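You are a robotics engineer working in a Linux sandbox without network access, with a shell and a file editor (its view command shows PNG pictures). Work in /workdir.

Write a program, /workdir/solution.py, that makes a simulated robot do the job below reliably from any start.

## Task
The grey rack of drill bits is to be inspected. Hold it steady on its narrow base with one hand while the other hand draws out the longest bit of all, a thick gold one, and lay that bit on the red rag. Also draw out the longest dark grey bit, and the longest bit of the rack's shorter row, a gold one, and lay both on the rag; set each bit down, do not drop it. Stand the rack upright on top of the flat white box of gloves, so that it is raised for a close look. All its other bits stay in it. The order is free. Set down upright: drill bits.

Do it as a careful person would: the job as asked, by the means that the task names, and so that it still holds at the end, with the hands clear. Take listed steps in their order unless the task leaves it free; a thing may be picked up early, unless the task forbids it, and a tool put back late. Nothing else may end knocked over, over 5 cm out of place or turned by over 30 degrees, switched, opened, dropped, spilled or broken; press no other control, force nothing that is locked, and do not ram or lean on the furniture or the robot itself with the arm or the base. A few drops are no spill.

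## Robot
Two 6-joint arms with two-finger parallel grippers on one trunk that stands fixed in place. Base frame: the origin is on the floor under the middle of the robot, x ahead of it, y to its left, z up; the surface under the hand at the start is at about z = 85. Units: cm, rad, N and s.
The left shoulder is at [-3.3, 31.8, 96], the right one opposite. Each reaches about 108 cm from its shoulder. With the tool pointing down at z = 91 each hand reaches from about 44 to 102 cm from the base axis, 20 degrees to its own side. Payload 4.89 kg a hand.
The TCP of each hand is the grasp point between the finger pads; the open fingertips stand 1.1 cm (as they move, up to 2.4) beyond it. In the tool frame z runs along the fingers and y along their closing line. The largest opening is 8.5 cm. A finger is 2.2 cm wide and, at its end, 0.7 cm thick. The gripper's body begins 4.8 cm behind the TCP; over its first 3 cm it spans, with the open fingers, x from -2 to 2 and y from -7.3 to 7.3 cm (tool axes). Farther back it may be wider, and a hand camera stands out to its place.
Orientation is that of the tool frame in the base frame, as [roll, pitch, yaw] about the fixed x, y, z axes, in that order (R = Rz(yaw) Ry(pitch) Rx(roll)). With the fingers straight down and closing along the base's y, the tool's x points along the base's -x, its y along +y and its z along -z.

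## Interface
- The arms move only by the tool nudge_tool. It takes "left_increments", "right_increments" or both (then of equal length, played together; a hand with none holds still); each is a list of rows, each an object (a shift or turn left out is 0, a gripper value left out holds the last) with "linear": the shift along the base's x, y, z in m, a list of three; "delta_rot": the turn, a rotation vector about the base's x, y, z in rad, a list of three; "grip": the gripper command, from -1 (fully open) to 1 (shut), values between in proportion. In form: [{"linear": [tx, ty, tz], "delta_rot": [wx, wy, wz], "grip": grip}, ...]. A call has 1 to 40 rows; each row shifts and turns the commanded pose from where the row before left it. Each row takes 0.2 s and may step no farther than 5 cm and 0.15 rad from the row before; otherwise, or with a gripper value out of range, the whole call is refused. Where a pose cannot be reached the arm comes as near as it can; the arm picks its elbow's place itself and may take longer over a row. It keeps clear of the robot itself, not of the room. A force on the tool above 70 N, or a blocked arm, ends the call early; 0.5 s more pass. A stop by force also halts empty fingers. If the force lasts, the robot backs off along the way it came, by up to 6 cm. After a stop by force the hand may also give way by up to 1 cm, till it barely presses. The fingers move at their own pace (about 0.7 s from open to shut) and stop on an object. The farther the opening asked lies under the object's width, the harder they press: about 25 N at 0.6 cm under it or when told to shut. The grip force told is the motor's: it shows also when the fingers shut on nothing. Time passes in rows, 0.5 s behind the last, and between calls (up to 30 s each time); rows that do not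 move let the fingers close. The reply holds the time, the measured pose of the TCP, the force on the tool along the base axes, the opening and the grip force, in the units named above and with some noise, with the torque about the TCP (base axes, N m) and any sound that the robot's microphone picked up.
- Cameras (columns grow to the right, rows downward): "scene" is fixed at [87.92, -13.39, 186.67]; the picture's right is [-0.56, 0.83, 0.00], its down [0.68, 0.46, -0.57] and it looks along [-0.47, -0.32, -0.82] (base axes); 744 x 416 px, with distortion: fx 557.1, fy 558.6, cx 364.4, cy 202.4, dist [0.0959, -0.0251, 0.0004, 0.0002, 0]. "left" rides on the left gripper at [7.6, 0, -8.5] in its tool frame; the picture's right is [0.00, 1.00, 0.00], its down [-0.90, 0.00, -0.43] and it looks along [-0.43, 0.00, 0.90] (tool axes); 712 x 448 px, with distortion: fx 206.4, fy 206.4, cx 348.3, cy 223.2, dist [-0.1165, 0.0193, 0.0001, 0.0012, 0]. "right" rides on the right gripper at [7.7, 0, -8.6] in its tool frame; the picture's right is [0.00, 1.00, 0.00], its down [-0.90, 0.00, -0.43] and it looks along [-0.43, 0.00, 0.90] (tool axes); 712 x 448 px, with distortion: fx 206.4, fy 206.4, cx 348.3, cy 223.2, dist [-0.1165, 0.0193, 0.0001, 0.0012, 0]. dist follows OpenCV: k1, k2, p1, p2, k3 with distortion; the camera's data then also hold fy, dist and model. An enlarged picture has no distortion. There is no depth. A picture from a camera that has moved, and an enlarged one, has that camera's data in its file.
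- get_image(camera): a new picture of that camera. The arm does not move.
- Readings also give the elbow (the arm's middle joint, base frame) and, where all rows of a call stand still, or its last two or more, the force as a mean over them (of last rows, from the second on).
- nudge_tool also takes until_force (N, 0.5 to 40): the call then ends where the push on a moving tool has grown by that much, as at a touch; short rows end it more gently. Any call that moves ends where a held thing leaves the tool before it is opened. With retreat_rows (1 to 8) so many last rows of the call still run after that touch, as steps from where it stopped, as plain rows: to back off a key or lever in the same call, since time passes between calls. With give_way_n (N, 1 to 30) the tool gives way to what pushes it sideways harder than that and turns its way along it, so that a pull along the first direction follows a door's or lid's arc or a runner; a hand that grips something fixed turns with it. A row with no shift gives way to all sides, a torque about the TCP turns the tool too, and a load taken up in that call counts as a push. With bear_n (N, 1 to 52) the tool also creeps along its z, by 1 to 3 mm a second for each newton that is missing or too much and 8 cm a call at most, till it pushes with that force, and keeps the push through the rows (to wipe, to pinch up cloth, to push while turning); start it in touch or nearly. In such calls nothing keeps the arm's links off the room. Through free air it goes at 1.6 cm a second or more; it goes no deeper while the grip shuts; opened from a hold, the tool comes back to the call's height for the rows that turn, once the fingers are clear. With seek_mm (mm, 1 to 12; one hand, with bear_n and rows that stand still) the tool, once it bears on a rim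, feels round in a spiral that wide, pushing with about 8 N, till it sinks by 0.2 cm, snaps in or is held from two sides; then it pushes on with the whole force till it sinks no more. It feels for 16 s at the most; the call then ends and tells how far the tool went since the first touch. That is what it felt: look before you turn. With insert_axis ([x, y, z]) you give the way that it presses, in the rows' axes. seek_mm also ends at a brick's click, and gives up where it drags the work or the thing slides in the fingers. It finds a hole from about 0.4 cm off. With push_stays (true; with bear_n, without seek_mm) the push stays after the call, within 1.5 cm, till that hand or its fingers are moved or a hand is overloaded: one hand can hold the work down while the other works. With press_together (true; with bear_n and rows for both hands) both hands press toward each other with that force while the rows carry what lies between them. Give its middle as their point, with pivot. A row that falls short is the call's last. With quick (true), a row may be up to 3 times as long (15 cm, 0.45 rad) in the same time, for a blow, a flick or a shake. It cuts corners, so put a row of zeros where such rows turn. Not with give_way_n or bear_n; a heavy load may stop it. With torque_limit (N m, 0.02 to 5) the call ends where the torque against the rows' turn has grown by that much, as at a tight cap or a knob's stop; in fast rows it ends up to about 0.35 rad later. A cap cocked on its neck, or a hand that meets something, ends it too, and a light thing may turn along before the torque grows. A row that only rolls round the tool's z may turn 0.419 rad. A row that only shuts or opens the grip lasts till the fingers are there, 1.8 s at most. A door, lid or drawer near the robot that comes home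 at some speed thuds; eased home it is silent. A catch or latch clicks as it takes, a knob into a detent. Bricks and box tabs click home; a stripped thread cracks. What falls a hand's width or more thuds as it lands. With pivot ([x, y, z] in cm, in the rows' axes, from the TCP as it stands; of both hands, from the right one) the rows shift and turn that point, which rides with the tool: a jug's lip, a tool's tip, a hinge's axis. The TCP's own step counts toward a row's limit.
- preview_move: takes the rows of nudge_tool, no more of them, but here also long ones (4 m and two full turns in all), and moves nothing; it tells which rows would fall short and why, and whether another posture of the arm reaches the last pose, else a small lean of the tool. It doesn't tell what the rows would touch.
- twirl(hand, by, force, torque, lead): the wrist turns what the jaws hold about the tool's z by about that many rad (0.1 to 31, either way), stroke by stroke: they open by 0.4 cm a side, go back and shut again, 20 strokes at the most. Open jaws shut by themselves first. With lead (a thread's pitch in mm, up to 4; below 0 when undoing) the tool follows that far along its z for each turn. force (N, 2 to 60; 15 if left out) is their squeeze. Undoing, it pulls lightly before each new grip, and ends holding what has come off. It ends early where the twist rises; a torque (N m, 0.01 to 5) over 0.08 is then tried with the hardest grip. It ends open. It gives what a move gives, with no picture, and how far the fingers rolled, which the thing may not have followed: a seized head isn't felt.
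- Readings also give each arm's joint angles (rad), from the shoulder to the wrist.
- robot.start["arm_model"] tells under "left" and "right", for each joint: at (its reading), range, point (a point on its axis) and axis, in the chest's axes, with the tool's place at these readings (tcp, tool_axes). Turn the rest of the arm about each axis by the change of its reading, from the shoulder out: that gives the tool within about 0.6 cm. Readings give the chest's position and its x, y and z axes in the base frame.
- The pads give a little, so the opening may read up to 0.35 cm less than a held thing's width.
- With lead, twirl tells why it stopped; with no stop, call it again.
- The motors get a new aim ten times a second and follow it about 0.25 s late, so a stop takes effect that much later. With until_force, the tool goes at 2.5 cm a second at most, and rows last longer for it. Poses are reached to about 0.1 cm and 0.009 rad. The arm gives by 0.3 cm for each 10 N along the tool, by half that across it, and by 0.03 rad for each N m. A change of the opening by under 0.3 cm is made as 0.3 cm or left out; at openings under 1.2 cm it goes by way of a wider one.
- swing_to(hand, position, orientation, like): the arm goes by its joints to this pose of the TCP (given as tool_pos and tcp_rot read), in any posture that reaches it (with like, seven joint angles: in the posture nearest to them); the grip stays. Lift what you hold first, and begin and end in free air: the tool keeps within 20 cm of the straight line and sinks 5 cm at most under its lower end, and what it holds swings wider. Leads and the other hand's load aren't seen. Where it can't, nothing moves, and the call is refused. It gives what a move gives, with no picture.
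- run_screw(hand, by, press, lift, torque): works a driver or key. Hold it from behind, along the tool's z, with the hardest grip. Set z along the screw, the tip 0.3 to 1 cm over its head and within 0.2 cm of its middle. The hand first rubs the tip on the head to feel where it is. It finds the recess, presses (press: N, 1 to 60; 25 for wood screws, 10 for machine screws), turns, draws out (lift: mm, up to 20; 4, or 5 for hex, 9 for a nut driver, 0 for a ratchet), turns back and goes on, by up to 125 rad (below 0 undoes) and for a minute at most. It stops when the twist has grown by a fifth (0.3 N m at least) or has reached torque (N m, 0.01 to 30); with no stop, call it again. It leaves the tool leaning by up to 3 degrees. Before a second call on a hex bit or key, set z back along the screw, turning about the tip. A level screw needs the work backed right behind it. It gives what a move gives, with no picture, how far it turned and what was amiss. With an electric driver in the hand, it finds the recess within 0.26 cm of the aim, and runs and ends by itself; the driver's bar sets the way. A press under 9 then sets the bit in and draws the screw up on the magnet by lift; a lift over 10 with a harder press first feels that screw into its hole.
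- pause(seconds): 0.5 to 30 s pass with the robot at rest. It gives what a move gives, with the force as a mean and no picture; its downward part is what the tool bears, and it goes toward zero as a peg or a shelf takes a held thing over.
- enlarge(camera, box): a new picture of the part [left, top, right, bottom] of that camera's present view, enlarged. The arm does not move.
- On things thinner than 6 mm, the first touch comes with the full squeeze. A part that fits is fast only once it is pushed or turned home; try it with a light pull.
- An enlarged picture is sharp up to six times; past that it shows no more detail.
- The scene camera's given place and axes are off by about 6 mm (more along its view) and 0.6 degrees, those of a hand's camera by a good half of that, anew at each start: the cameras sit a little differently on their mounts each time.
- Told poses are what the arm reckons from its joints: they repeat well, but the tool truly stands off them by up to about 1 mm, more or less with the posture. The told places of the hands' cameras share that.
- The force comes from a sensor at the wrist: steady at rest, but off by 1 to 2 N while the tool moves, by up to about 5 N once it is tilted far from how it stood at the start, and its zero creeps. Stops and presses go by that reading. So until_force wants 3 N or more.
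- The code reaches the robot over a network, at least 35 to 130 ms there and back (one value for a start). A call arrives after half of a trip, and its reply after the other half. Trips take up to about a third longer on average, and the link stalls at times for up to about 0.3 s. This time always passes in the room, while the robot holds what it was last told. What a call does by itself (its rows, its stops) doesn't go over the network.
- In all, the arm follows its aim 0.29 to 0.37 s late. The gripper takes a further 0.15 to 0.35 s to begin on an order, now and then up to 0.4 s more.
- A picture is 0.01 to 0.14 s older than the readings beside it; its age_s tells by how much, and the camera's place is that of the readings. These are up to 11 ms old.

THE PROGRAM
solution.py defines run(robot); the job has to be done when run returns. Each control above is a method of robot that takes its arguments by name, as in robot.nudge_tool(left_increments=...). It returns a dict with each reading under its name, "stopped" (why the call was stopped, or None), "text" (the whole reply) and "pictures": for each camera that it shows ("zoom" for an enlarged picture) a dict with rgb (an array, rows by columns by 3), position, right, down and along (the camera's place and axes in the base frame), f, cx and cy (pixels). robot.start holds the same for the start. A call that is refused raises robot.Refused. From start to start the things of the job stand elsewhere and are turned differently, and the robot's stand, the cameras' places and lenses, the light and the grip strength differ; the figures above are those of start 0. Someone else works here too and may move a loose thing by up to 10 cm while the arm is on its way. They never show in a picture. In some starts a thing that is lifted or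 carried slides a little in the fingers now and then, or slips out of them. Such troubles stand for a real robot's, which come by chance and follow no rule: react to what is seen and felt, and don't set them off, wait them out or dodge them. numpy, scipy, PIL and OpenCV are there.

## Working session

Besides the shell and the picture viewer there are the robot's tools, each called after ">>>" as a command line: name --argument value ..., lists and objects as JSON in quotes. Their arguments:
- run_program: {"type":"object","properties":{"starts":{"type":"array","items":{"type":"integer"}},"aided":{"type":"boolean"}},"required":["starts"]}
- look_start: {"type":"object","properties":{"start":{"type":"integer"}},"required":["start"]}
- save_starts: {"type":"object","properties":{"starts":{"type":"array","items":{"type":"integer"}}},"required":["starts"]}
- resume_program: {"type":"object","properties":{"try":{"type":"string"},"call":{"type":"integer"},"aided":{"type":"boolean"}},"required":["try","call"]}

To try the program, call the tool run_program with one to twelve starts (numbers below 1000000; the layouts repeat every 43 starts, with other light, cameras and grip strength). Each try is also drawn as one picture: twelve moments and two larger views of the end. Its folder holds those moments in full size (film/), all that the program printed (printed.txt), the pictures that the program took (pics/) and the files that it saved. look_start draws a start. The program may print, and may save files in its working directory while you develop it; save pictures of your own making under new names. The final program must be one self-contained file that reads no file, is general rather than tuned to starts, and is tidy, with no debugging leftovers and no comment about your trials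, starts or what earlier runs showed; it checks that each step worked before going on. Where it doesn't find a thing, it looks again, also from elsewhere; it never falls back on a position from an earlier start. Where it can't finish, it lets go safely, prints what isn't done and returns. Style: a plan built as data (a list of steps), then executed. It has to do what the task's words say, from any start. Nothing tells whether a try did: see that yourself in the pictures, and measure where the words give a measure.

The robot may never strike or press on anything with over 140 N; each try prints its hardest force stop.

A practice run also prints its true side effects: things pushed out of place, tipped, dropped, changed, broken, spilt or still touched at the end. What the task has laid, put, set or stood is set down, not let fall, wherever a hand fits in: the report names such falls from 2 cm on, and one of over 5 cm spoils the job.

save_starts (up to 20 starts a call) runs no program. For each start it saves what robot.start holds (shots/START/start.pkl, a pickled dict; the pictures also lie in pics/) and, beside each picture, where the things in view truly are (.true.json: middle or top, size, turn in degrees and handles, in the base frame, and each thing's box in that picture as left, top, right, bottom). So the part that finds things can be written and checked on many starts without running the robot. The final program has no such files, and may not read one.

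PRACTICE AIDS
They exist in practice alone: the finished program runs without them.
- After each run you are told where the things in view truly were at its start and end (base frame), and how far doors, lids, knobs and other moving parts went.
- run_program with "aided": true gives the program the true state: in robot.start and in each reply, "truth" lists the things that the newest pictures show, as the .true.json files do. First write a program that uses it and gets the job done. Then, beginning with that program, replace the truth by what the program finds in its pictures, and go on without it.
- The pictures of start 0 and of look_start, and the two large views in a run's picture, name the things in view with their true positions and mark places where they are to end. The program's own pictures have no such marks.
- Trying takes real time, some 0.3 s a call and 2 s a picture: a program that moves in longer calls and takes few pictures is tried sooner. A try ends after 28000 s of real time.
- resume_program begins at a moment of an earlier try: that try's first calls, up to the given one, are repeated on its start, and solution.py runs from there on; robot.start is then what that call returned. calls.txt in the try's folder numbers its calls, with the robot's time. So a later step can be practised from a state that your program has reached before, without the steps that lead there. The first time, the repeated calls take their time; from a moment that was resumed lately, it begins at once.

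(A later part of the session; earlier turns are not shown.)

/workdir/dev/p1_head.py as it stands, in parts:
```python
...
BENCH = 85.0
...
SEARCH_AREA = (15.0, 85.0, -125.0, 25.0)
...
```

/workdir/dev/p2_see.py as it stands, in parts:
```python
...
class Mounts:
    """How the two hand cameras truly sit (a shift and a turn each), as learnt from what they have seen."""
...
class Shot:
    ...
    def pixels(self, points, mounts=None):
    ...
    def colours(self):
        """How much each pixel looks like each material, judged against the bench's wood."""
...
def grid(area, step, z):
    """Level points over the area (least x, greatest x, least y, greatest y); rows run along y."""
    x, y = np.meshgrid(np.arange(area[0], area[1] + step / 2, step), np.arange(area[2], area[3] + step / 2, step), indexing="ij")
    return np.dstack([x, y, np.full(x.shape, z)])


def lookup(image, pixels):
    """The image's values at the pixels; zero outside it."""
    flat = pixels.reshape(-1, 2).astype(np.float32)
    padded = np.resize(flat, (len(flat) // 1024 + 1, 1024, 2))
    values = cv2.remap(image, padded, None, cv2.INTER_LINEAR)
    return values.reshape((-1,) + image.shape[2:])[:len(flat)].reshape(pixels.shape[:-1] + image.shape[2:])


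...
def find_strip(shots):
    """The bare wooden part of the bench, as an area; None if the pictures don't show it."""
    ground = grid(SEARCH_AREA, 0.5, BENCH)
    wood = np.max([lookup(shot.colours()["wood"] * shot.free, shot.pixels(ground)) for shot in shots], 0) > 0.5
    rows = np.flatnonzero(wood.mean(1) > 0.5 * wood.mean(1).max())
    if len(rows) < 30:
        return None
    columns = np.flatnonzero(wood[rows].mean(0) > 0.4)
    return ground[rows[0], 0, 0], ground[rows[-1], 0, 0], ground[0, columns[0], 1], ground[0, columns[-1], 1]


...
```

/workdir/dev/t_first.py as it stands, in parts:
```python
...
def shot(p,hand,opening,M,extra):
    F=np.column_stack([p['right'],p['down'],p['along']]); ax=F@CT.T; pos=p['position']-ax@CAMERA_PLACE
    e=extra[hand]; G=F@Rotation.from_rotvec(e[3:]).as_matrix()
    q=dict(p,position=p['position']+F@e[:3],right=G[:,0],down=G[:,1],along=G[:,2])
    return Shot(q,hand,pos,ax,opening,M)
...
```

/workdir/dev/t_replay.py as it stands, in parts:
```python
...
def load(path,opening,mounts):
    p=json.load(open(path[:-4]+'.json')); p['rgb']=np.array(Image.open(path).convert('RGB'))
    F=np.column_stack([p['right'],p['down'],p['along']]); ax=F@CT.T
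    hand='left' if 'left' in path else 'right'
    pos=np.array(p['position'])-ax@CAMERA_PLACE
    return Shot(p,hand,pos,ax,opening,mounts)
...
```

```bash
cd /workdir && sed -n 1,330p dev/p4_job.py
```

```text
# ---------------------------------------------------------------- the job

SURVEY_SPOTS = ({DRAWER: (46, -5), HOLDER: (46, -55)}, {HOLDER: (46, -72), DRAWER: (42, -12)},
                {DRAWER: (50, 10), HOLDER: (44, -40)})
REST = {DRAWER: np.array([42.0, 35.0, 122.0, 180.0, 90.0]), HOLDER: np.array([45.0, -55.0, 124.0, 180.0, 90.0])}
BOX_TOP = BENCH + BOX_SIZE[2]
THING_FOUND, BIT_FOUND = 0.42, 0.55


class Job:
    """What is known of the scene, and the steps that change it."""

    def __init__(self, robot):
        self.robot, self.rig, self.mounts = robot, Rig(robot), Mounts()
        self.strip = self.rack = self.box = self.rag = None
        self.views, self.fit, self.expected = [], None, None
        self.held, self.way_out = {HOLDER: None, DRAWER: None}, {}
        self.grip_turn = self.empty_load = self.lane_turn = None
        self.drawn, self.lying, self.lanes_used = set(), {}, []
        self.setbacks = 0

    # -------- looking

    def shoot(self, hand):
        picture = self.robot.get_image(camera=hand)["pictures"][hand]
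        return Shot(picture, hand, self.rig.position(hand), self.rig.axes(hand), self.rig.opening(hand), self.mounts)

    def look(self, hand, poses):
        """Takes a picture from the first of these poses that the hand can get to."""
        self.go(hand, next((pose for pose in poses if self.rig.route(hand, pose, self.obstacles())), poses[0]))
        return self.shoot(hand)

    def area(self):
        return self.strip + np.array([2, -2, 2, -2])

    def find(self, model, shots):
        thing, score = search(shots, model, self.area())
        if score < THING_FOUND:
            raise Trouble(f"the {model.name} is not to be seen")
        return thing

    def find_rack_and_box(self, shots):
        rack, score = None, 0.0
        if self.rack and self.rack.z == BOX_TOP:
            rack, score = search(shots, RACK, np.repeat(self.box.foot[:2], 2) + [-11, 11, -11, 11], BOX_TOP)
        if score < THING_FOUND:
            self.box = self.find(BOX, shots)
            rack = self.find(RACK, shots)
        self.fit = None
        self.note_rack(rack, LOOSE, shots)

    def survey(self):
        """Finds the things from above with the free hands, from other places if need be."""
        for spots in SURVEY_SPOTS:
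            hands = [hand for hand in spots if hand == DRAWER or not self.held[hand]]
            try:
                for hand in hands:
                    self.go(hand, view_pose(np.r_[spots[hand], BENCH], 180, 90, 45))
                shots = [self.shoot(hand) for hand in hands]
                self.strip = self.strip or find_strip(shots)
                if not self.strip:
                    raise Trouble("the bench is not to be seen")
                self.note_rag(self.find(RAG, shots))
                if HOLDER in hands:
                    self.find_rack_and_box(shots)
                return
            except Trouble as trouble:
                last = trouble
        raise last

    def note_rag(self, rag):
        """The rag is square: its turn is kept as near as can be to the one known."""
        known = self.rag.yaw if self.rag else 0.0
        self.rag = replace(rag, yaw=known + wrap(rag.yaw - known, 90))

    def confirm_rag(self, shot):
        """Whether the rag is still where it was; if it is not, its new place is noted."""
        known = self.rag
        self.note_rag(self.find(RAG, [shot]))
        if np.abs(self.rag.outline() - known.outline()).max() < 1.5:
            self.rag = known
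        return self.rag is known

    def note_rack(self, rack, spread, views=()):
        """The rack has a new place: earlier pictures of it now only tell how the cameras sit."""
        if self.fit:
            self.mounts.learn(self.fit)
        self.rack, self.expected, self.views, self.fit = rack, (rack, spread), list(views), None

    def confirm_rack(self, shot, needed=0.4):
        """Sharpens the rack's place with one more picture, in which that share of its edges has to show."""
        fit = settle(self.views + [shot], RACK, *self.expected)
        if fit.support[-1] < needed or np.linalg.norm(fit.thing.foot - self.rack.foot) > 1.8:
            raise Trouble("the rack is not seen where it was")
        self.rack, self.fit, self.views = fit.thing, fit, self.views[-3:] + [shot]

    def inspect_rack(self, hand, turns):
        """Adds a close, slanting view of the rack from one of these sides; from another after each setback."""
        for turn, slope in product(np.roll(turns, -self.setbacks), (55, 70, 40)):
            pose = view_pose(self.rack.world([0, 0, 9]), (self.rack.yaw + turn) % 360, slope, 25)
            if self.rig.route(hand, pose, self.obstacles()):
                self.confirm_rack(self.look(hand, [pose]), 0.0)
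                return

    def confirm_box(self):
        """Looks past the lifted rack at the end of the box, which has to be where it was."""
        shot = self.shoot(HOLDER)
        shot.hide(self.carried_rack().corners())
        fit = adjust([shot], BOX, self.box)
        if fit.support[0] < 0.45 or np.abs(fit.thing.outline() - self.box.outline()).max() > 1.5:
            raise Trouble("the glove box is not seen where it was")

    def find_bits(self, shot):
        """Notes where the drawn bits lie, as far as the picture shows them."""
        shot.hide(replace(self.rack, size=np.add(RACK_SIZE, [2, 3, 0])).corners())
        shot.hide(self.rig.spheres(HOLDER)[0][0, HAND])
        area, self.lying = (*self.area()[:2], self.rag.y - 30, self.rag.y + 30), {}
        for bit in BITS:
            if bit in self.drawn:
                place, score = find_lying(shot, bit, area, self.lying.values())
                if score > BIT_FOUND:
                    self.lying[bit] = place

    # -------- room to work

    def clutter(self):
        """Everything that lies behind the bare strip of the bench."""
        return Thing(self.strip[1] + 30, 0, BENCH, 0, (60, 300, 6))

    def standing(self):
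        things = [self.box, self.strip and self.clutter(), self.held[HOLDER] != "lid" and self.rack]
        return [thing for thing in things if thing]

    def obstacles(self):
        return self.standing() + list(self.lying.values())

    def go(self, hand, pose, **pace):
        """Travels to the pose; the drawing hand makes way for the other."""
        if hand == HOLDER and not self.rig.route(hand, pose, self.obstacles()):
            self.rig.travel(DRAWER, REST[DRAWER], self.obstacles())
        self.rig.travel(hand, pose, self.obstacles(), **pace)

    def footing(self, spot):
        """How far a rack on that spot stands clear of the rag, the box and the edges of the bare strip."""
        points = spot.outline(0.3)[:, :2]
        return min(spot.gap(self.rag), spot.gap(self.box) - 1.5,
                   (points - self.strip[::2]).min(), (self.strip[1::2] - points).min())

    def best_lanes(self, spot):
        """The room for laying the bits while the rack is held on that spot, and the best turn of their lanes."""
        holder, options = self.rig.spheres(HOLDER, base_pose(spot), RACK_SIZE[1]), []
        for turn in (225, 270, 240, 210, 180, 300, 135, 90):
            poses = np.array([raised(level_pose(lane(self.rag, bit, turn, aside), bit), by)
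                              for bit, aside in zip(BITS, LANES) for by in (1, 5)])
            room = self.rig.arms[DRAWER].clearance(poses, 2.0, [spot, self.box, self.clutter()], holder).min()
            options.append((min(room, 3.0), turn))
            if room >= 3.0:
                break
        return max(options, key=lambda option: option[0])

    def room_at(self, spot, floor=-0.5):
        """The least clearance that the job has with the rack on that spot; below the floor it is not worked out."""
        things, arms = [self.box, self.clutter()], self.rig.arms
        room = 2 * self.footing(spot)
        if room > floor:
            holding = sample(base_way(spot) + [backed(base_pose(spot), STAND_OFF)])
            room = min(room, arms[HOLDER].clearance(holding, FULL_OPENING, things).min())
        if room > floor:
            drawing = np.array([backed(raised(bit_pose(spot, bit), up), back)
                                for bit, up, back in product(BITS, (0, PULL), (0, STAND_OFF))])
            holder = self.rig.spheres(HOLDER, base_pose(spot), RACK_SIZE[1])
            room = min(room, arms[DRAWER].clearance(drawing, 2.0, things, holder).min())
            if room > floor:
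                return min(room, self.best_lanes(spot)[0])
        return -99.0

    def best_spot(self):
        """A place for the rack that both hands reach well, near the rag and not far from where it is."""
        middle = np.array([np.mean(self.strip[:2]), self.rag.y - 21, BENCH])

        def cost(spot):
            return (0.05 * np.linalg.norm(spot.foot - middle) + 0.01 * abs(spot.yaw + 55)
                    + 0.01 * np.linalg.norm(spot.foot - self.rack.foot))

        fine = np.arange(-1.5, 1.6, 0.5)
        best, worth = Thing(*middle, -60, RACK_SIZE), -9.0
        for changes in (product(range(-8, 9, 2), range(-24, 50), range(-40, 40, 10)), product(fine, fine, 5 * fine)):
            spots = [replace(best, x=best.x + dx, y=best.y + dy, yaw=best.yaw + turn) for dx, dy, turn in changes]
            for spot in sorted(spots, key=cost):
                if 3.0 - cost(spot) <= worth:
                    break
                room = self.room_at(spot, max(worth + cost(spot), -0.5))
                value = min(room, 3 * room - 2.4) - cost(spot)
                if value > worth:
                    best, worth = spot, value
        if self.room_at(best) < 0.5:
            raise Trouble("there is no room to work on the rack")
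        return best

    # -------- taking hold and letting go

    def reach(self, hand, waypoints, force=4.0):
        """Slides the open fingers in from their stand-off."""
        self.way_out[hand] = self.rig.opening(hand)
        if self.rig.feel(hand, waypoints, force):
            raise Trouble(f"the {hand} hand met something on its way in")

    def pinch(self, hand, width, what):
        self.rig.grip(hand, 0.0)
        if not -0.35 < self.rig.opening(hand) - width < 0.2:
            raise Trouble(f"the {hand} hand did not get hold of the {what}")

    def leave(self, hand):
        """Opens the fingers and draws them straight back."""
        self.held[hand] = self.rig.load[hand] = None
        if hand in self.way_out:
            self.rig.grip(hand, self.way_out.pop(hand))
            self.rig.move(hand, backed(self.rig.pose(hand), STAND_OFF), step=1.5)

    def still_holds(self, hand):
        return self.held[hand] and self.rig.opening(hand) > 0.3

    # -------- the rack

    def carried_rack(self):
        pose = self.rig.pose(HOLDER)
        yaw = pose[3] + self.grip_turn
        return Thing(*pose[:3] - turn_z(yaw) @ LID_GRIP, yaw, RACK_SIZE)

    def weigh_rack(self):
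        if self.empty_load - self.rig.force(HOLDER)[2] < 0.65 * RACK_WEIGHT:
            raise Trouble("the rack does not hang free in the hand")

    def lid_azimuth(self, place):
        """The way round to pinch the lid that leaves the wrist room to turn the rack as that place needs."""
        turn = wrap(place.yaw - self.rack.yaw)
        options = lid_pose(self.rack, 145 - turn / 2)[3] + np.array([0, 180, -180])
        ends = [np.array([lid_pose(self.rack, azimuth), lid_pose(place, azimuth + turn)]) for azimuth in options]
        return options[np.argmax([min(self.rig.arms[HOLDER].solve(poses)[0].min(), 0.3) for poses in ends])]

    def lift_rack(self, place):
        """Takes the rack by its lid, to bring it to that place."""
        azimuth = self.lid_azimuth(place)
        self.rig.grip(HOLDER, LID_THICK + 1.2)
        self.confirm_rack(self.look(HOLDER, [raised(lid_pose(self.rack, azimuth), STAND_OFF)]), 0.6)
        pose = lid_pose(self.rack, azimuth)
        self.rig.move(HOLDER, raised(pose, 4.8))
        self.reach(HOLDER, [pose])
        self.empty_load = self.rig.force(HOLDER)[2]
        self.pinch(HOLDER, LID_THICK, "lid")
        self.held[HOLDER], self.grip_turn = "lid", self.rack.yaw - pose[3]
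        self.rig.load[HOLDER] = rack_spheres(self.rack, pose)
        self.rig.move(HOLDER, raised(pose, CARRY_HEIGHT), step=0.6)
        self.weigh_rack()

    def carry_rack(self, place, height=CARRY_HEIGHT):
        """Brings the lifted rack over that place, by the shorter turn."""
        azimuth = self.rig.pose(HOLDER)[3] + wrap(place.yaw - self.carried_rack().yaw)
        self.go(HOLDER, raised(lid_pose(place, azimuth), height), step=2.0, turn=5.0)

    def stand_rack(self, z):
        """Lowers the rack till what is under it, at height z, bears it; then lets go."""
        pose = self.rig.pose(HOLDER)
        touched = self.rig.feel(HOLDER, [np.r_[pose[:2], z + LID_GRIP[2] - 0.8, pose[3:]]], 7.0, step=0.3)
        if not (touched and self.still_holds(HOLDER) and self.carried_rack().z < z + 3.0):
            raise Trouble("the rack did not come to stand")
        self.rig.move(HOLDER, raised(self.rig.pose(HOLDER), -0.15))
        self.note_rack(replace(self.carried_rack(), z=z), SET_DOWN)
        self.leave(HOLDER)
        self.confirm_rack(self.shoot(HOLDER))

    def bring_rack(self):
        if self.held[HOLDER] != "base" and self.room_at(self.rack) < 2.0:
            spot = self.best_spot()
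            if self.room_at(self.rack) < 0.65 * self.room_at(spot):
                self.inspect_rack(HOLDER, (-60, -120, -30, -150, 90))
                self.lift_rack(spot)
                self.carry_rack(spot)
                self.stand_rack(BENCH)

    def hold_base(self):
        if self.held[HOLDER] == "base":
            return
        self.bring_rack()
        self.rig.grip(HOLDER, FULL_OPENING)
        self.confirm_rack(self.look(HOLDER, base_way(self.rack)[:1]), 0.6)
        way = base_way(self.rack)
        self.rig.move(HOLDER, backed(way[1], 5.0))
        self.reach(HOLDER, way[1:2])
        self.reach(HOLDER, way[2:], force=8.0)
        self.pinch(HOLDER, RACK_SIZE[1], "base")
        self.held[HOLDER] = "base"
        aside = self.rack.local(self.rig.position(HOLDER))[1] - self.rack.local(way[-1][:3])[1]
        self.note_rack(Thing(*self.rack.world([0, aside, 0]), self.rack.yaw, RACK_SIZE), CLAMPED)

    def release_base(self):
        if self.held[HOLDER] == "base":
            self.go(DRAWER, REST[DRAWER])
            self.leave(HOLDER)
            self.note_rack(self.rack, SET_DOWN)

    def on_box(self):
        """The rack's place on the box: in its middle, lengthwise."""
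        return Thing(self.box.x, self.box.y, BOX_TOP, self.rack.yaw + wrap(self.box.yaw - self.rack.yaw, 180), RACK_SIZE)

    def raise_rack(self):
        """Carries the rack low up to the box, and only there lifts it over the edge."""
        self.release_base()
        if self.rack.z == BENCH:
            view = self.look(HOLDER, [view_pose(self.on_box().foot, 180, slope, 34) for slope in (90, 75, 60)])
            self.box = self.find(BOX, [view])
        elif self.box.underlies(self.rack):
            return
        place = self.on_box()
        self.lift_rack(place)
        if self.rack.z == BENCH:
            stops = [replace(place, x=x, y=y, z=BENCH) for x, y, _ in np.linspace(self.box.foot, self.rack.foot, 60)]
            beside = next((stop for stop in stops if stop.gap(self.box) > 5.0), None)
            if beside:
                self.carry_rack(beside)
                self.weigh_rack()
            self.rig.move(HOLDER, raised(self.rig.pose(HOLDER), BOX_SIZE[2] + 0.3), step=2.0)
        self.carry_rack(place, CARRY_HEIGHT + 0.3)
        self.confirm_box()
        self.stand_rack(BOX_TOP)
        if not self.box.underlies(self.rack):
            raise Trouble("the rack stands out over the glove box")
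```

```bash
cd /workdir && sed -n '331,$p' dev/p4_job.py; cat dev/t_replay.py; cat dev/t_first.py; ls runs | wc -l; ls runs | tail -50
```

```text
    # -------- the bits

    def draw(self, bit):
        """Pulls the bit straight up out of its hole and takes it off the end of its row."""
        self.hold_base()
        if not self.views:
            self.inspect_rack(DRAWER, (135, 150, 165, 195, 180))
        self.rig.grip(DRAWER, bit.thick + 1.0)
        self.confirm_rack(self.look(DRAWER, [backed(bit_pose(self.rack, bit), STAND_OFF)]), 0.3)
        pose = bit_pose(self.rack, bit)
        self.rig.move(DRAWER, backed(pose, 3.5), step=1.5)
        self.reach(DRAWER, [pose])
        self.pinch(DRAWER, bit.thick, bit.name)
        self.drawn.add(bit)
        try:
            self.rig.move(DRAWER, raised(pose, PULL), step=0.7)
        except Trouble:
            if self.rig.opening(DRAWER) > bit.thick / 2:
                self.rig.feel(DRAWER, [pose], 5.0)
            raise
        self.held[DRAWER], self.rig.load[DRAWER] = bit, bit_spheres(bit)
        self.rig.move(DRAWER, backed(raised(pose, PULL), STAND_OFF), step=2.0)
        lowered = raised(self.rig.pose(DRAWER), -PULL)
        if self.rig.clearance(DRAWER, lowered[None], self.obstacles()).min() > 1.0:
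            self.rig.move(DRAWER, lowered, step=2.5)

    def hover(self):
        """Brings the held bit over the first lane of the rag that the lying bits leave free; returns that lane."""
        self.lane_turn = self.lane_turn or self.best_lanes(self.rack)[1]
        places = [lane(self.rag, self.held[DRAWER], self.lane_turn, aside) for aside in LANES]
        free = max(places, key=lambda place: min([1.2] + [place.gap(other) for other in self.lying.values()]))
        self.go(DRAWER, raised(level_pose(free, self.held[DRAWER]), HOVER), step=3.0, turn=6.0)
        return free

    def set_down(self, place):
        """Lowers the held bit till it lies; one that hangs askew touches early and is pressed level."""
        pose = level_pose(place, self.held[DRAWER])
        for force in (3.0, 6.0):
            touched = self.rig.feel(DRAWER, [raised(pose, -1.0)], force, step=0.25)
            if self.rig.position(DRAWER)[2] < pose[2] + 0.5:
                break
        if not (touched and self.still_holds(DRAWER) and self.rig.position(DRAWER)[2] < pose[2] + 1.2):
            raise Trouble("the bit did not come to lie")
        self.rig.move(DRAWER, raised(self.rig.pose(DRAWER), 0.1))
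        self.lanes_used.append(Thing(*self.rag.local(place.foot), self.lane_turn, place.size))
        self.leave(DRAWER)

    def lay(self):
        """Lays the held bit on a free lane, having seen from just above it that the rag is still there."""
        for _ in range(3):
            place = self.hover()
            if self.confirm_rag(self.shoot(DRAWER)):
                self.set_down(place)
                self.find_bits(self.shoot(DRAWER))
                return
        raise Trouble("the rag does not stay in one place")

    def lies_well(self, place):
        """Whether a lying bit is on the rag, along a lane on which one was set down."""
        points = self.rag.local(place.world([[-4, 0, 0], [4, 0, 0]]))
        in_lane = any(np.abs(used.local(points)[:, 1]).max() < 1.5 for used in self.lanes_used)
        return in_lane and self.rag.underlies(place, 1.0)

    def strays(self):
        return [bit for bit, place in self.lying.items() if not self.lies_well(place)]

    def pick_up(self, bit):
        """Takes a lying bit from above: by its middle or, where there is no room for that, nearer to an end."""
        place = self.lying.pop(bit)
        self.rig.grip(DRAWER, bit.thick + 1.6)
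        for (beyond, dip), turn in product(((0.0, 180.0), (4.0, 165.0), (-4.0, 195.0)), (0, 180)):
            hold = bit._replace(grip_z=(bit.foot + bit.top) / 2 + beyond, dip=dip)
            pose = level_pose(replace(place, yaw=(place.yaw + turn - 30) % 360 + 30), hold)
            if (self.rig.clearance(DRAWER, pose[None], self.standing()).min() > 0.2
                    and self.rig.route(DRAWER, raised(pose, HOVER), self.obstacles())):
                break
        else:
            raise Trouble(f"there is no room to pick up the {bit.name}")
        self.go(DRAWER, raised(pose, HOVER))
        self.way_out[DRAWER] = self.rig.opening(DRAWER)
        self.rig.feel(DRAWER, [raised(pose, -1.0)], 3.0, step=0.25)
        self.rig.move(DRAWER, raised(self.rig.pose(DRAWER), 0.25))
        self.pinch(DRAWER, bit.thick, bit.name)
        self.held[DRAWER], self.rig.load[DRAWER] = hold, bit_spheres(hold)
        self.rig.move(DRAWER, raised(pose, HOVER), step=1.0)

    def take_stray(self):
        """Looks over the drawn bits, and picks up one that does not lie well."""
        for spot in (self.rag.foot, self.rag.foot - [0, 10, 0], self.rag.foot + [0, 12, 0]):
            shot = self.look(DRAWER, [view_pose(spot, azimuth, 90, distance)
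                                      for distance, azimuth in product((28, 36), (225, 180, 270))])
            self.confirm_rag(shot)
            self.find_bits(shot)
            if len(self.lying) == len(self.drawn):
                break
        if self.strays():
            self.pick_up(self.strays()[0])

    def count_bits(self):
        if self.strays() or len(self.lying) < len(self.drawn):
            raise Trouble("not every drawn bit is seen to lie on the rag")

    def move_bit(self, bit):
        if bit in self.drawn and not self.held[DRAWER]:
            self.take_stray()
        if bit not in self.lying and not self.held[DRAWER]:
            self.draw(bit)
        if self.held[DRAWER]:
            self.lay()
        self.count_bits()

    def check_rag(self):
        if not self.held[DRAWER]:
            self.take_stray()
        if self.held[DRAWER]:
            self.lay()
        self.count_bits()

    # -------- after trouble, and at the end

    def put_rack_down(self):
        """Stands the lifted rack where it is or, if the bench is not free there, where it stood."""
        here = self.carried_rack()
        if min(here.gap(self.box), here.gap(self.rag)) > 0.5:
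            self.stand_rack(BENCH)
        else:
            self.carry_rack(self.rack, max(here.z - self.rack.z, 0.0) + 1.0)
            self.stand_rack(self.rack.z)

    def make_safe(self):
        """Frees the hands of all but the rack's base and a bit that is still held."""
        self.rig.force(HOLDER)
        if not self.still_holds(DRAWER):
            self.leave(DRAWER)
        if self.held[HOLDER] == "lid" and self.still_holds(HOLDER):
            self.put_rack_down()
        elif self.held[HOLDER] == "lid":
            here = self.carried_rack()
            self.rack = replace(here, z=BOX_TOP if self.box.underlies(here, 4.0) else BENCH)
        if self.held[HOLDER] != "base":
            self.leave(HOLDER)

    def recover(self):
        self.setbacks += 1
        self.make_safe()
        self.survey()

    def put_bit_down(self):
        if self.held[DRAWER]:
            self.set_down(self.hover())

    def clear_hands(self):
        self.release_base()
        for hand in (DRAWER, HOLDER):
            if not self.held[hand]:
                self.leave(hand)
                self.go(hand, REST[hand])


# ---------------------------------------------------------------- the plan

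Step = namedtuple("Step", "words action arguments")
PLAN = [
    Step("find the rack, the glove box and the rag", Job.survey, ()),
    Step("bring the rack within reach of both hands", Job.bring_rack, ()),
    Step("hold the rack by its base", Job.hold_base, ()),
    *[Step(f"lay the {bit.name} on the rag", Job.move_bit, (bit,)) for bit in BITS],
    Step("stand the rack on the glove box", Job.raise_rack, ()),
    Step("see that the bits still lie on the rag", Job.check_rag, ()),
    Step("take the hands clear", Job.clear_hands, ()),
]
GIVING_UP = [
    Step("put the rack down", Job.make_safe, ()),
    Step("put the bit down", Job.put_bit_down, ()),
    Step("take the hands clear", Job.clear_hands, ()),
]


def perform(job, step, attempts):
    """Tries the step, with a fresh look before each new attempt; tells whether it worked."""
    for attempt in range(attempts):
        try:
            if attempt:
                job.recover()
            step.action(job, *step.arguments)
            return True
        except (Trouble, job.robot.Refused) as trouble:
            print(f"Trouble with '{step.words}': {trouble}")
    return False


def run(robot):
    job = Job(robot)
    for index, step in enumerate(PLAN):
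        if not perform(job, step, attempts=5):
            for last_step in GIVING_UP:
                perform(job, last_step, attempts=1)
            print("Not done:", "; ".join(later.words for later in PLAN[index:-1] or [step]))
            return
    print("Done.")
import sys, json, glob, os
sys.path.insert(0,'/workdir')
import numpy as np
from PIL import Image
import solution as S
from solution import *
np.set_printoptions(precision=2,suppress=True,linewidth=200)
CT=np.array([[0,1,0],[-.902,0,-.432],[-.432,0,.902]]).T
def load(path,opening,mounts):
    p=json.load(open(path[:-4]+'.json')); p['rgb']=np.array(Image.open(path).convert('RGB'))
    F=np.column_stack([p['right'],p['down'],p['along']]); ax=F@CT.T
    hand='left' if 'left' in path else 'right'
    pos=np.array(p['position'])-ax@CAMERA_PLACE
    return Shot(p,hand,pos,ax,opening,mounts)
if __name__=='__main__':
    m=Mounts(); d='/workdir/runs/023_start600/pics/'
    for k in ['003','059','081','083','085','112','147']:
        s=load(d+k+'_left.png',1.0,m)
        r,sc=search([s],RAG,(38,62,-90,20))
        print(k,np.array([r.x,r.y,wrap(r.yaw,90)]),round(sc,2))
    m=Mounts(); views=[]; 
    rack,sc=search([load(d+'041_left.png',8.5,m)],RACK,(38,62,-90,20)); print(rack,sc)
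    for k,o in [('041',8.5),('046',2.0),('069',1.95),('095',1.68),('102',1.68)]:
        s=load(d+k+'_left.png',o,m)
        f=settle(views+[s],RACK,rack,(1,.2,1)); print(k,np.array([f.thing.x,f.thing.y,f.thing.yaw]),f.support)
        if k!='095': views.append(s)
"""replays survey + slant view + lid view of every run, with extra camera errors; prints the lid's error"""
import os; os.environ['OMP_NUM_THREADS']=os.environ['OPENBLAS_NUM_THREADS']='1'
from t_see import *
from multiprocessing import Pool
cv2.setNumThreads(1)
if len(sys.argv)>2: exec(open(sys.argv[2]).read())
CT=np.array([[0,1,0],[-.902,0,-.432],[-.432,0,.902]]).T
def pic(path):
    p={k:np.array(v) if isinstance(v,list) else v for k,v in json.load(open(path[:-4]+'.json')).items()}; p['rgb']=cv2.imread(path)[...,::-1].copy(); return p
def shot(p,hand,opening,M,extra):
    F=np.column_stack([p['right'],p['down'],p['along']]); ax=F@CT.T; pos=p['position']-ax@CAMERA_PLACE
    e=extra[hand]; G=F@Rotation.from_rotvec(e[3:]).as_matrix()
    q=dict(p,position=p['position']+F@e[:3],right=G[:,0],down=G[:,1],along=G[:,2])
    return Shot(q,hand,pos,ax,opening,M)
def one(a):
    run,seed=a
    fs=[f for f in sorted(glob.glob(run+'/pics/*.png')) if not os.path.basename(f).startswith('000')][:4]
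    if run.endswith('874'): fs=[run+f'/pics/{k}.png' for k in ('015_left','016_right','019_right','023_right')]
    hands=[f[:-4].split('_')[-1] for f in fs]
    if hands!=['left','right','right','right']: return
    P=[pic(f) for f in fs]
    if abs(P[3]['position'][2]-115.85)>.5 or P[2]['position'][2]>122: return
    t=truths(load(int(run.split('start')[1])%43)[1])[0]
    rng=np.random.default_rng([seed,int(run.split('start')[1])]); s=0.7*(seed>0)
    extra={h:s*rng.normal(size=6)*[.35,.35,.45,.006,.006,.006] for h in('left','right')}
    M=Mounts(); sh=[shot(p,h,o,M,extra) for p,h,o in zip(P,hands,(8.5,8.5,8.5,2.7))]
    t0=time.process_time()
    g=max((adjust(sh[:2],RACK,Thing(*t.world([*rng.normal(size=2)*.4,0]),t.yaw+rng.normal(),RACK_SIZE)) for _ in range(2)),key=lambda f:f.support.sum()).thing
    f3=settle(sh[:3],RACK,g); f4=settle(sh,RACK,g)
    return os.path.basename(run),seed,err(g,t),err(f3.thing,t),t.local(f4.thing.world(LID_GRIP))[:2]-LID_GRIP[:2],f4.support,time.process_time()-t0
if __name__=='__main__':
    runs=[r for r in sorted(glob.glob('/workdir/runs/0[12]*')) if os.path.basename(r)[:3] in('012','013','014','016','023','024')]
    seeds=[int(x) for x in sys.argv[1].split(',')]
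    with Pool(2) as p: R=[r for r in p.map(one,[(r,s) for s in seeds for r in runs],1) if r]
    for s in seeds:
        Q=[r for r in R if r[1]==s]; e=np.abs([r[4] for r in Q])
        print('seed',s,len(Q),'lid y',np.percentile(e[:,1],[50,90,100]),'x',np.percentile(e[:,0],[50,90,100]),'bad',(e[:,1]>.45).sum(),'cpu',round(np.mean([r[6] for r in Q]),1))
        for r in Q:
            if abs(r[4][1])>.4 or r[5][-1]<.6 or abs(r[4][0])>.8: print('   ',*r[:6])
119
020_start5
020_start7
020_start9
021_start13
021_start15
021_start16
021_start17
021_start18
021_start19
021_start2
022_start16
022_start20
022_start21
022_start8
023_start600
023_start605
023_start611
023_start618
023_start624
023_start631
023_start637
023_start642
023_start650
023_start657
023_start664
023_start670
024_start868
024_start874
024_start878
024_start880
024_start883
024_start892
024_start894
024_start896
024_start897
024_start898
024_start899
024_start902
025_start1290
025_start1292
025_start1295
025_start1298
025_start1300
025_start1304
025_start1313
025_start1315
025_start1316
025_start1325
025_start1347
025_start874
```

```bash
cd /workdir/dev && cat > t_strip.py <<'EOF'
import os; os.environ['OMP_NUM_THREADS']=os.environ['OPENBLAS_NUM_THREADS']='1'
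from t_replay import *
import pickle
from multiprocessing import Pool
def one(run):
    fs=[f for f in sorted(glob.glob(run+'/pics/*.png')) if not os.path.basename(f).startswith('000')][:2]
    if [f[:-4].split('_')[-1] for f in fs]!=['left','right']: return
    m=Mounts(); sh=[load(f,8.5,m) for f in fs]
    if abs(sh[0].origin[2]-130)>1: return
    ground = grid(SEARCH_AREA, 0.5, BENCH)
    wood = np.max([lookup(shot.colours()["wood"] * shot.free, shot.pixels(ground)) for shot in sh], 0) > 0.5
    return os.path.basename(run), wood, find_strip(sh)
if __name__=='__main__':
    runs=sorted(glob.glob('/workdir/runs/0*'))
    with Pool(2) as p: R=[r for r in p.map(one,runs,1) if r]
    pickle.dump(R,open('/tmp/woods.pkl','wb'))
    for r in R: print(r[0],int(r[0].split('start')[1])%43,np.array(r[2]),r[2][1]-r[2][0],r[2][3]-r[2][2])
EOF
python3 t_strip.py
```

```text
010_start1 1 [  39.5   68.  -125.    25. ] 28.5 150.0
010_start5 5 [  34.5   63.  -119.    25. ] 28.5 144.0
011_start10 10 [  34.5   63.5 -115.5   25. ] 29.0 140.5
011_start2 2 [  39.    67.5 -114.    25. ] 28.5 139.0
011_start3 3 [  28.5   58.  -115.5   25. ] 29.5 140.5
011_start4 4 [  34.5   63.5 -121.    25. ] 29.0 146.0
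011_start6 6 [  34.   63. -121.   25.] 29.0 146.0
011_start7 7 [  33.5   63.  -122.    25. ] 29.5 147.0
011_start8 8 [  29.5   58.5 -121.    25. ] 29.0 146.0
011_start9 9 [  34.    63.  -121.5   25. ] 29.0 146.5
012_start11 11 [  29.5   58.  -120.    25. ] 28.5 145.0
012_start12 12 [  33.5   63.  -116.    25. ] 29.5 141.0
012_start13 13 [  29.5   58.5 -115.5   25. ] 29.0 140.5
012_start14 14 [  33.5   62.5 -121.    25. ] 29.0 146.0
012_start15 15 [  29.    58.5 -124.    25. ] 29.5 149.0
012_start16 16 [  33.5   63.  -122.5   25. ] 29.5 147.5
012_start17 17 [  33.5   63.  -115.5   25. ] 29.5 140.5
012_start18 18 [  34.5   63.5 -121.    25. ] 29.0 146.0
012_start19 19 [  21.5   58.  -125.    25. ] 36.5 150.0
012_start20 20 [  34.5   63.5 -116.    25. ] 29.0 141.0
013_start21 21 [  29.   58. -125.   25.] 29.0 150.0
013_start22 22 [  34.   63. -116.   25.] 29.0 141.0
013_start23 23 [  34.   63. -125.   25.] 29.0 150.0
013_start24 24 [  34.   63. -116.   25.] 29.0 141.0
013_start25 25 [  33.5   62.5 -122.5   25. ] 29.0 147.5
013_start26 26 [  39.5   68.  -120.    25. ] 28.5 145.0
013_start27 27 [  29.    58.  -116.5   25. ] 29.0 141.5
013_start28 28 [  34.   63. -125.   25.] 29.0 150.0
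013_start29 29 [  34.   64. -121.   25.] 30.0 146.0
013_start30 30 [  30.    58.5 -125.    25. ] 28.5 150.0
013_start31 31 [  34.5   63.5 -121.    25. ] 29.0 146.0
013_start32 32 [  33.5   63.  -116.5   25. ] 29.5 141.5
014_start119 33 [  39.    67.5 -120.    25. ] 28.5 145.0
014_start163 34 [  34.    63.  -114.5   25. ] 29.0 139.5
014_start207 35 [  34.   63. -117.   25.] 29.0 142.0
014_start251 36 [  29.    58.  -116.5   25. ] 29.0 141.5
014_start295 37 [  28.5   57.5 -120.5   25. ] 29.0 145.5
014_start32 32 [  33.5   63.  -116.5   25. ] 29.5 141.5
014_start339 38 [  29.    58.  -120.5   25. ] 29.0 145.5
014_start383 39 [  33.5   63.  -115.5   25. ] 29.5 140.5
014_start427 40 [  39.    68.  -120.5   25. ] 29.0 145.5
014_start471 41 [  39.   68. -125.   25.] 29.0 150.0
015_start125 39 [  34.5   63.  -116.    25. ] 28.5 141.0
015_start14 14 [  33.5   62.5 -121.    25. ] 29.0 146.0
015_start23 23 [  34.   63. -125.   25.] 29.0 150.0
015_start66 23 [  34.5   63.  -125.    25. ] 28.5 150.0
016_start14 14 [  33.5   62.5 -121.    25. ] 29.0 146.0
016_start29 29 [  34.    63.5 -121.    25. ] 29.5 146.0
016_start295 37 [  28.5   57.5 -120.5   25. ] 29.0 145.5
016_start33 33 [  38.5   68.  -120.    25. ] 29.5 145.0
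016_start6 6 [  34.   63. -121.   25.] 29.0 146.0
016_start8 8 [  29.5   58.5 -121.    25. ] 29.0 146.0
020_start1 1 [  39.5   68.  -125.    25. ] 28.5 150.0
020_start10 10 [  34.5   63.5 -115.5   25. ] 29.0 140.5
020_start11 11 [  29.5   58.  -120.    25. ] 28.5 145.0
020_start12 12 [  33.5   63.  -116.    25. ] 29.5 141.0
020_start2 2 [  39.    67.5 -114.    25. ] 28.5 139.0
020_start3 3 [  28.5   58.  -115.5   25. ] 29.5 140.5
020_start4 4 [  34.5   63.5 -121.    25. ] 29.0 146.0
020_start5 5 [  34.5   63.  -119.    25. ] 28.5 144.0
020_start7 7 [  33.5   63.  -122.    25. ] 29.5 147.0
020_start9 9 [  34.    63.  -121.5   25. ] 29.0 146.5
021_start13 13 [  29.5   58.5 -115.5   25. ] 29.0 140.5
021_start15 15 [  29.    58.5 -124.    25. ] 29.5 149.0
021_start16 16 [  33.5   63.  -122.5   25. ] 29.5 147.5
021_start17 17 [  33.5   63.  -115.5   25. ] 29.5 140.5
021_start18 18 [  34.5   63.5 -121.    25. ] 29.0 146.0
021_start19 19 [  21.5   58.  -125.    25. ] 36.5 150.0
021_start2 2 [  39.    67.5 -114.    25. ] 28.5 139.0
022_start16 16 [  33.5   63.  -122.5   25. ] 29.5 147.5
022_start20 20 [  34.5   63.5 -116.    25. ] 29.0 141.0
022_start21 21 [  29.   58. -125.   25.] 29.0 150.0
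022_start8 8 [  29.5   58.5 -121.    25. ] 29.0 146.0
023_start600 41 [  39.   68. -125.   25.] 29.0 150.0
023_start605 3 [  28.    58.5 -116.    25. ] 30.5 141.0
023_start611 9 [  34.    62.5 -121.    25. ] 28.5 146.0
023_start618 16 [  34.    63.  -120.5   25. ] 29.0 145.5
023_start624 22 [  33.5   63.  -116.5   25. ] 29.5 141.5
023_start631 29 [  34.    63.  -121.5   25. ] 29.0 146.5
023_start637 35 [  34.    63.  -117.5   25. ] 29.0 142.5
023_start642 40 [  39.5   68.  -121.    25. ] 28.5 146.0
023_start650 5 [  34.    63.  -120.5   25. ] 29.0 145.5
023_start657 12 [  34.   63. -115.   25.] 29.0 140.0
023_start664 19 [  29.5   58.5 -124.    25. ] 29.0 149.0
023_start670 25 [  34.    63.  -121.5   25. ] 29.0 146.5
024_start868 8 [  29.    58.  -120.5   25. ] 29.0 145.5
024_start874 14 [  33.5   62.  -120.5   25. ] 28.5 145.5
024_start878 18 [  34.5   63.  -120.    25. ] 28.5 145.0
024_start880 20 [  34.5   63.  -114.    25. ] 28.5 139.0
024_start883 23 [  34.5   62.5 -124.5   25. ] 28.0 149.5
024_start892 32 [  34.5   63.5 -116.    25. ] 29.0 141.0
024_start894 34 [  34.5   63.  -114.5   25. ] 28.5 139.5
024_start896 36 [  29.    58.5 -115.    25. ] 29.5 140.0
024_start897 37 [  29.5   58.  -122.    25. ] 28.5 147.0
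024_start898 38 [  28.5   58.  -120.    25. ] 29.5 145.0
024_start899 39 [  34.5   63.  -116.    25. ] 28.5 141.0
024_start902 42 [  34.    63.  -114.5   25. ] 29.0 139.5
025_start1290 0 [  34.5   63.  -121.    25. ] 28.5 146.0
025_start1292 2 [  39.5   68.  -114.    25. ] 28.5 139.0
025_start1295 5 [  34.   63. -121.   25.] 29.0 146.0
025_start1298 8 [  29.    58.5 -120.5   25. ] 29.5 145.5
025_start1300 10 [  34.   63. -115.   25.] 29.0 140.0
025_start1304 14 [  34.5   63.  -120.5   25. ] 28.5 145.5
025_start1313 23 [  34.5   63.5 -125.    25. ] 29.0 150.0
025_start1315 25 [  34.    63.  -120.5   25. ] 29.0 145.5
025_start1316 26 [  39.    67.5 -120.5   25. ] 28.5 145.5
025_start1325 35 [  22.    63.5 -114.5   25. ] 41.5 139.5
025_start1347 14 [  34.    63.  -121.5   25. ] 29.0 146.5
025_start874 14 [  33.5   62.  -120.5   25. ] 28.5 145.5
```

```bash
cd /workdir/runs/025_start1292 && ls; cat printed.txt; sed -n 36,56p calls.txt | cut -c1-400
```

```text
calls.txt
film
film.png
pics
printed.txt
solution.py
Trouble with 'lay the longest bit on the rag': the left hand fell short of its aim
Done.
36 83.5 s get_image
37 87.3 s nudge_tool
38 90.2 s nudge_tool
39 91.5 s nudge_tool
40 94.8 s nudge_tool
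41 96.9 s nudge_tool
42 98.8 s nudge_tool
43 102.5 s nudge_tool
44 103.7 s pause
45 106.4 s nudge_tool
46 106.5 s get_image
47 110.4 s nudge_tool
48 110.5 s get_image
49 115.1 s nudge_tool
50 116.2 s nudge_tool
51 117.5 s nudge_tool
52 119.8 s nudge_tool
53 119.9 s get_image
54 121.1 s nudge_tool
55 126.5 s nudge_tool
56 126.6 s get_image
```

```bash
cd /workdir/dev && cat > _i.py <<'EOF'
import pickle, numpy as np
from PIL import Image
R=pickle.load(open('/tmp/woods.pkl','rb'))
names=['012_start19','025_start1325','023_start605','013_start29','024_start883','010_start1']
ims=[]
for n,w,s in R:
    if n in names:
        p=w.mean(1)/w.mean(1).max()
        bar=(np.arange(100)[None]<p[:,None]*100).astype(float)*.7; bar[:,50]=1
        ims.append(np.pad(np.hstack([w.astype(float),bar]),2,constant_values=.4)); print(n)
im=np.vstack([np.hstack(ims[i:i+3]) for i in (0,3)])
Image.fromarray((im*255).astype(np.uint8)).resize((im.shape[1],im.shape[0]*2),0).save('/tmp/a.png')
# lowest profile inside the true strip, highest outside
lo=[];hi=[]
for n,w,s in R:
    p=w.mean(1)/w.mean(1).max(); x=15+.5*np.arange(len(p))
    inside=(x>s[1]-27.5)&(x<s[1]-1); outside=(x<s[1]-31)|(x>s[1]+1)
    lo.append(p[inside].min()); hi.append(p[outside].max())
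print(np.sort(lo)[:10],np.sort(hi)[-15:])
EOF
python3 _i.py
```

```text
010_start1
012_start19
013_start29
023_start605
024_start883
025_start1325
[0.57243816 0.57597173 0.57597173 0.57746479 0.58762887 0.59298246
 0.59717314 0.59793814 0.60070671 0.60070671] [0.38596491 0.3890785  0.3890785  0.39041096 0.39575972 0.41007194
 0.41637011 0.41726619 0.42033898 0.42333333 0.44745763 0.47260274
 0.51736111 0.52430556 0.53571429]
```

View /tmp/a.png

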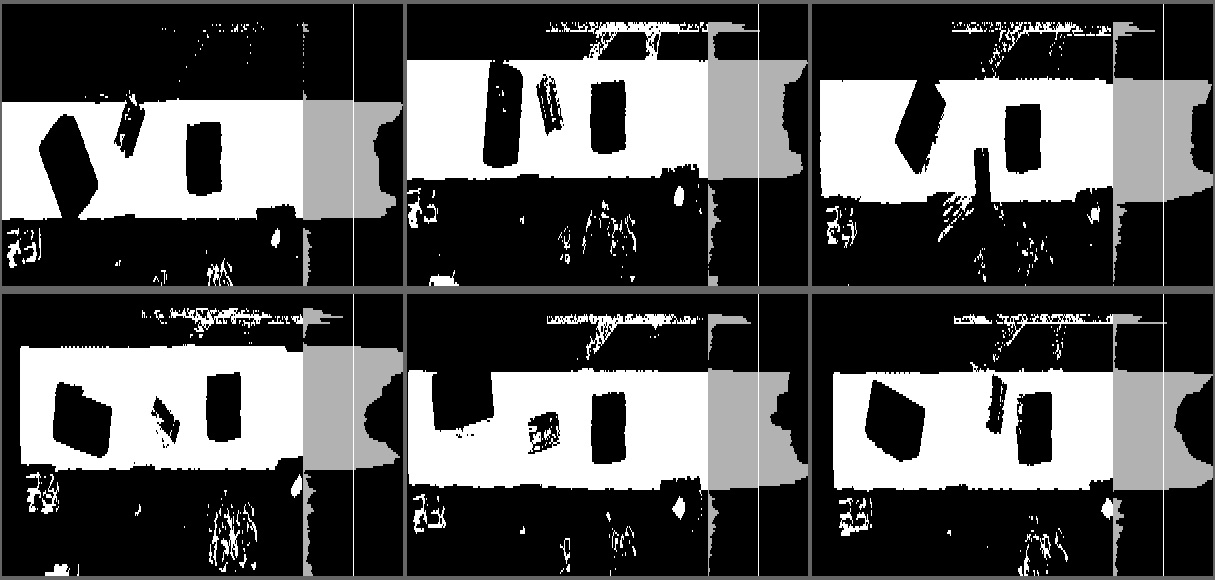

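```bash
cd /workdir/dev && cat > _i.py <<'EOF'
import pickle, numpy as np, cv2
R=pickle.load(open('/tmp/woods.pkl','rb'))
for k in (7,11,15):
    lo=[];hi=[];d=[];W=[]
    for n,w,s in R:
        w=cv2.medianBlur(w.astype(np.uint8),k)
        p=w.mean(1)/w.mean(1).max(); x=15+.5*np.arange(len(p)); y=-125+.5*np.arange(w.shape[1])
        rows=np.flatnonzero(p>.5); cols=np.flatnonzero(w[rows].mean(0)>.4)
        t=np.array([x[rows[0]],x[rows[-1]],y[cols[0]],y[cols[-1]]]); d.append(t-s); W.append(t[1]-t[0])
        inside=(x>s[1]-27.5)&(x<s[1]-1); outside=(x<s[1]-31)|(x>s[1]+1)
        lo.append(p[inside].min()); hi.append(p[outside].max())
    d=np.array(d)
    print(k,'inside min',np.round(np.sort(lo)[:3],2),'outside max',np.round(np.sort(hi)[-3:],2),'width',min(W),max(W))
    for j in range(4): print('   ',dict(zip(*[a.tolist() for a in np.unique(d[:,j],return_counts=True)])))
EOF
python3 _i.py; cat build.sh dev_tail.py
```

```text
7 inside min [0.59 0.59 0.6 ] outside max [0.31 0.32 0.39] width 28.0 30.5
    {-0.5: 2, 0.0: 103, 0.5: 1, 7.5: 2, 12.5: 1}
    {-0.5: 3, 0.0: 105, 0.5: 1}
    {0.0: 108, 0.5: 1}
    {0.0: 109}
11 inside min [0.6  0.61 0.61] outside max [0.1  0.13 0.14] width 28.0 30.5
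    {0.0: 102, 0.5: 4, 7.5: 2, 12.5: 1}
    {-0.5: 4, 0.0: 104, 0.5: 1}
    {0.0: 108, 0.5: 1}
    {0.0: 109}
15 inside min [0.61 0.62 0.62] outside max [0.07 0.08 0.09] width 28.0 29.5
    {-0.5: 3, 0.0: 96, 0.5: 7, 7.5: 2, 12.5: 1}
    {-0.5: 4, 0.0: 100, 0.5: 5}
    {0.0: 107, 0.5: 2}
    {0.0: 109}
#!/bin/bash
cd /workdir/dev
cat p1_head.py p2_see.py p3_motion.py p4_job.py > ../solution.py
[ "$1" = dev ] && cat dev_tail.py >> ../solution.py
[ -n "$2" ] && cat $2 >> ../solution.py
python3 -m py_compile ../solution.py && wc -l ../solution.py


# ======== practice logging only ========
import json as _json, sys as _sys, time as _time
np.set_printoptions(precision=2, suppress=True, linewidth=200)
_out = None; _log = []; _T = {}; _rig = []
def _say(*a):
    global _out
    _out = _out or open('log.txt', 'w')
    print(round(_rig[0].reading['t'], 1), *a, file=_out, flush=True)
def _true_rack():
    XY={'10':(-5.036,-.495),'9.5':(-3.6,-.495),'9':(-2.211,-.495),'8.7':(-.864,-.495),'8.5':(.443,-.495),'8':(1.729,-.495),'7.5':(2.969,-.495),'7.2':(4.164,-.495),'7':(5.322,-.495),'6.8':(-5.198,-2.7),'6.4':(-2.987,-2.7),'6':(-1.917,-2.7),'5.8':(-.869,-2.7),'5.5':(.125,-2.7),'5.2':(1.123,-2.7),'5':(2.073,-2.7),'4.8':(3.038,-2.7),'4.5':(3.944,-2.7),'4.2':(4.841,-2.7),'4':(5.695,-2.7)}
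    T={t['name']:t for t in (_log[-1]['truth'] or [])}
    if 'drill index' not in T: return None
    r=T['drill index'];A=[(0,0)];B=[r['centre'][:2]];r0=Thing(*r['centre'][:2],r['foot_top_z'][0],r['yaw'],RACK_SIZE)
    for n,t in T.items():
        if 'bit' in n and np.hypot(*(r0.local(t['centre'])[:2]-XY[n.split()[0]]))<.3 and t['tilt']<2:A.append(XY[n.split()[0]]);B.append(t['centre'][:2])
    A=np.c_[A,np.zeros(len(A))]
    f=least_squares(lambda v:np.r_[(Thing(v[0],v[1],0,v[2],0).world(A)[:,:2]-B).ravel()/.03,(v[2]-r['yaw'])/.3],[r0.x,r0.y,r0.yaw])
    return Thing(f.x[0],f.x[1],r0.z,f.x[2],RACK_SIZE)
def _wrap(cls, name, after):
    inner = getattr(cls, name)
    def outer(self, *a, **k):
        try: r = inner(self, *a, **k)
        except Trouble as e:
            _say('!!', name, e); after(self, None, *a, **k); raise
        after(self, r, *a, **k); return r
    setattr(cls, name, outer)
def _callers():
    f, names = _sys._getframe(1), []
    while f:
        if f.f_code.co_name in vars(Job) and f.f_code.co_name not in ('look', 'go', 'shoot'): names.append(f.f_code.co_name)
        f = f.f_back
    return names
def _shoot(self, hand):
    reply = self.robot.get_image(camera=hand); p = reply['pictures'][hand]; g = self.rig
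    _log.append(dict(tag=(_callers() + [''])[0], t=g.reading['t'], hand=hand, pos=np.array(p['position']).tolist(), tool=g.position(hand).tolist(), axes=g.axes(hand).tolist(), opening=g.opening(hand), truth=reply.get('truth')))
    _json.dump(_log, open('log.json', 'w')); _say('pic', len(_log) - 1, hand, _log[-1]['tag'])
    for t in reply.get('truth') or []:
        n = t['name']; t = dict(dict(yaw=0, tilt=0, foot_top_z=0), **t)
        if n in ('drill index', 'shop rag', 'box of nitrile gloves', '10 mm drill bit', '9.5 mm drill bit', '6.8 mm drill bit'):
            old = _T.get(n); inrack = 'bit' in n and t['tilt'] < 4 and not self.held[DRAWER]
            if not inrack and (old is None or np.abs(np.array(old['centre']) - t['centre']).max() > 0.25 or abs(old['tilt'] - t['tilt']) > 1):
                _say('    true', n, t['centre'], t['yaw'], 'tilt', t['tilt'], t['foot_top_z'])
            _T[n] = t
    return Shot(p, hand, g.position(hand), g.axes(hand), g.opening(hand), self.mounts)
Job.shoot = _shoot
def _err(self):
    t = _true_rack()
    return t and np.r_[t.local(self.rack.foot)[:2], wrap(self.rack.yaw - t.yaw)]
_adjust = adjust; _last = [None]; _settle = settle
def adjust(*a, **k):
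    _last[0] = _adjust(*a, **k); return _last[0]
def settle(*a, **k):
    _last[0] = _settle(*a, **k); return _last[0]
_search = search
def search(shots, model, *a, **k):
    t0 = _time.process_time(); r = _search(shots, model, *a, **k)
    _say('  search', model.name, r[0] and np.array([r[0].x, r[0].y, r[0].yaw]), round(float(r[1]), 2), 'cpu', round(_time.process_time() - t0, 1)); return r
_wrap(Job, 'confirm_rack', lambda s, r, *a: _say('  CONF', _log[-1]['tag'], _err(s), 'sup', _last[0].support, 'mount', _last[0].values[[3,4,5,9,10,11]]))
_wrap(Job, 'confirm_box', lambda s, r, *a: _say('  watch', np.abs(_last[0].thing.outline()-s.box.outline()).max().round(2), _last[0].support, np.array([s.box.x, s.box.y, s.box.yaw])))
_wrap(Rig, '__init__', lambda s, r, *a: _rig.append(s))
_wrap(Rig, 'send', lambda s, r, h, rows, **k: _say(' ', h[0], '/'.join(_callers()[:2]), len(rows), s.pose(h), 'F', s.reading[h + '_force'], 'T', s.reading[h + '_wrist_torque'], s.opening(h), (r or '')[:110]))
_wrap(Rig, 'force', lambda s, r, h: _say('  force', h, r, s.reading[h + '_wrist_torque'], s.opening(h)))
```

```bash
cd /workdir/dev && python3 - <<'EOF'
p='p2_see.py'; s=open(p).read()
old='''for shot in shots], 0) > 0.5
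    rows = np.flatnonzero'''
new='''for shot in shots], 0) > 0.5
    wood = cv2.medianBlur(wood.astype(np.uint8), 11)
    rows = np.flatnonzero'''
assert s.count(old)==1
open(p,'w').write(s.replace(old,new))
EOF
./build.sh dev
```

```text
1302 ../solution.py
```

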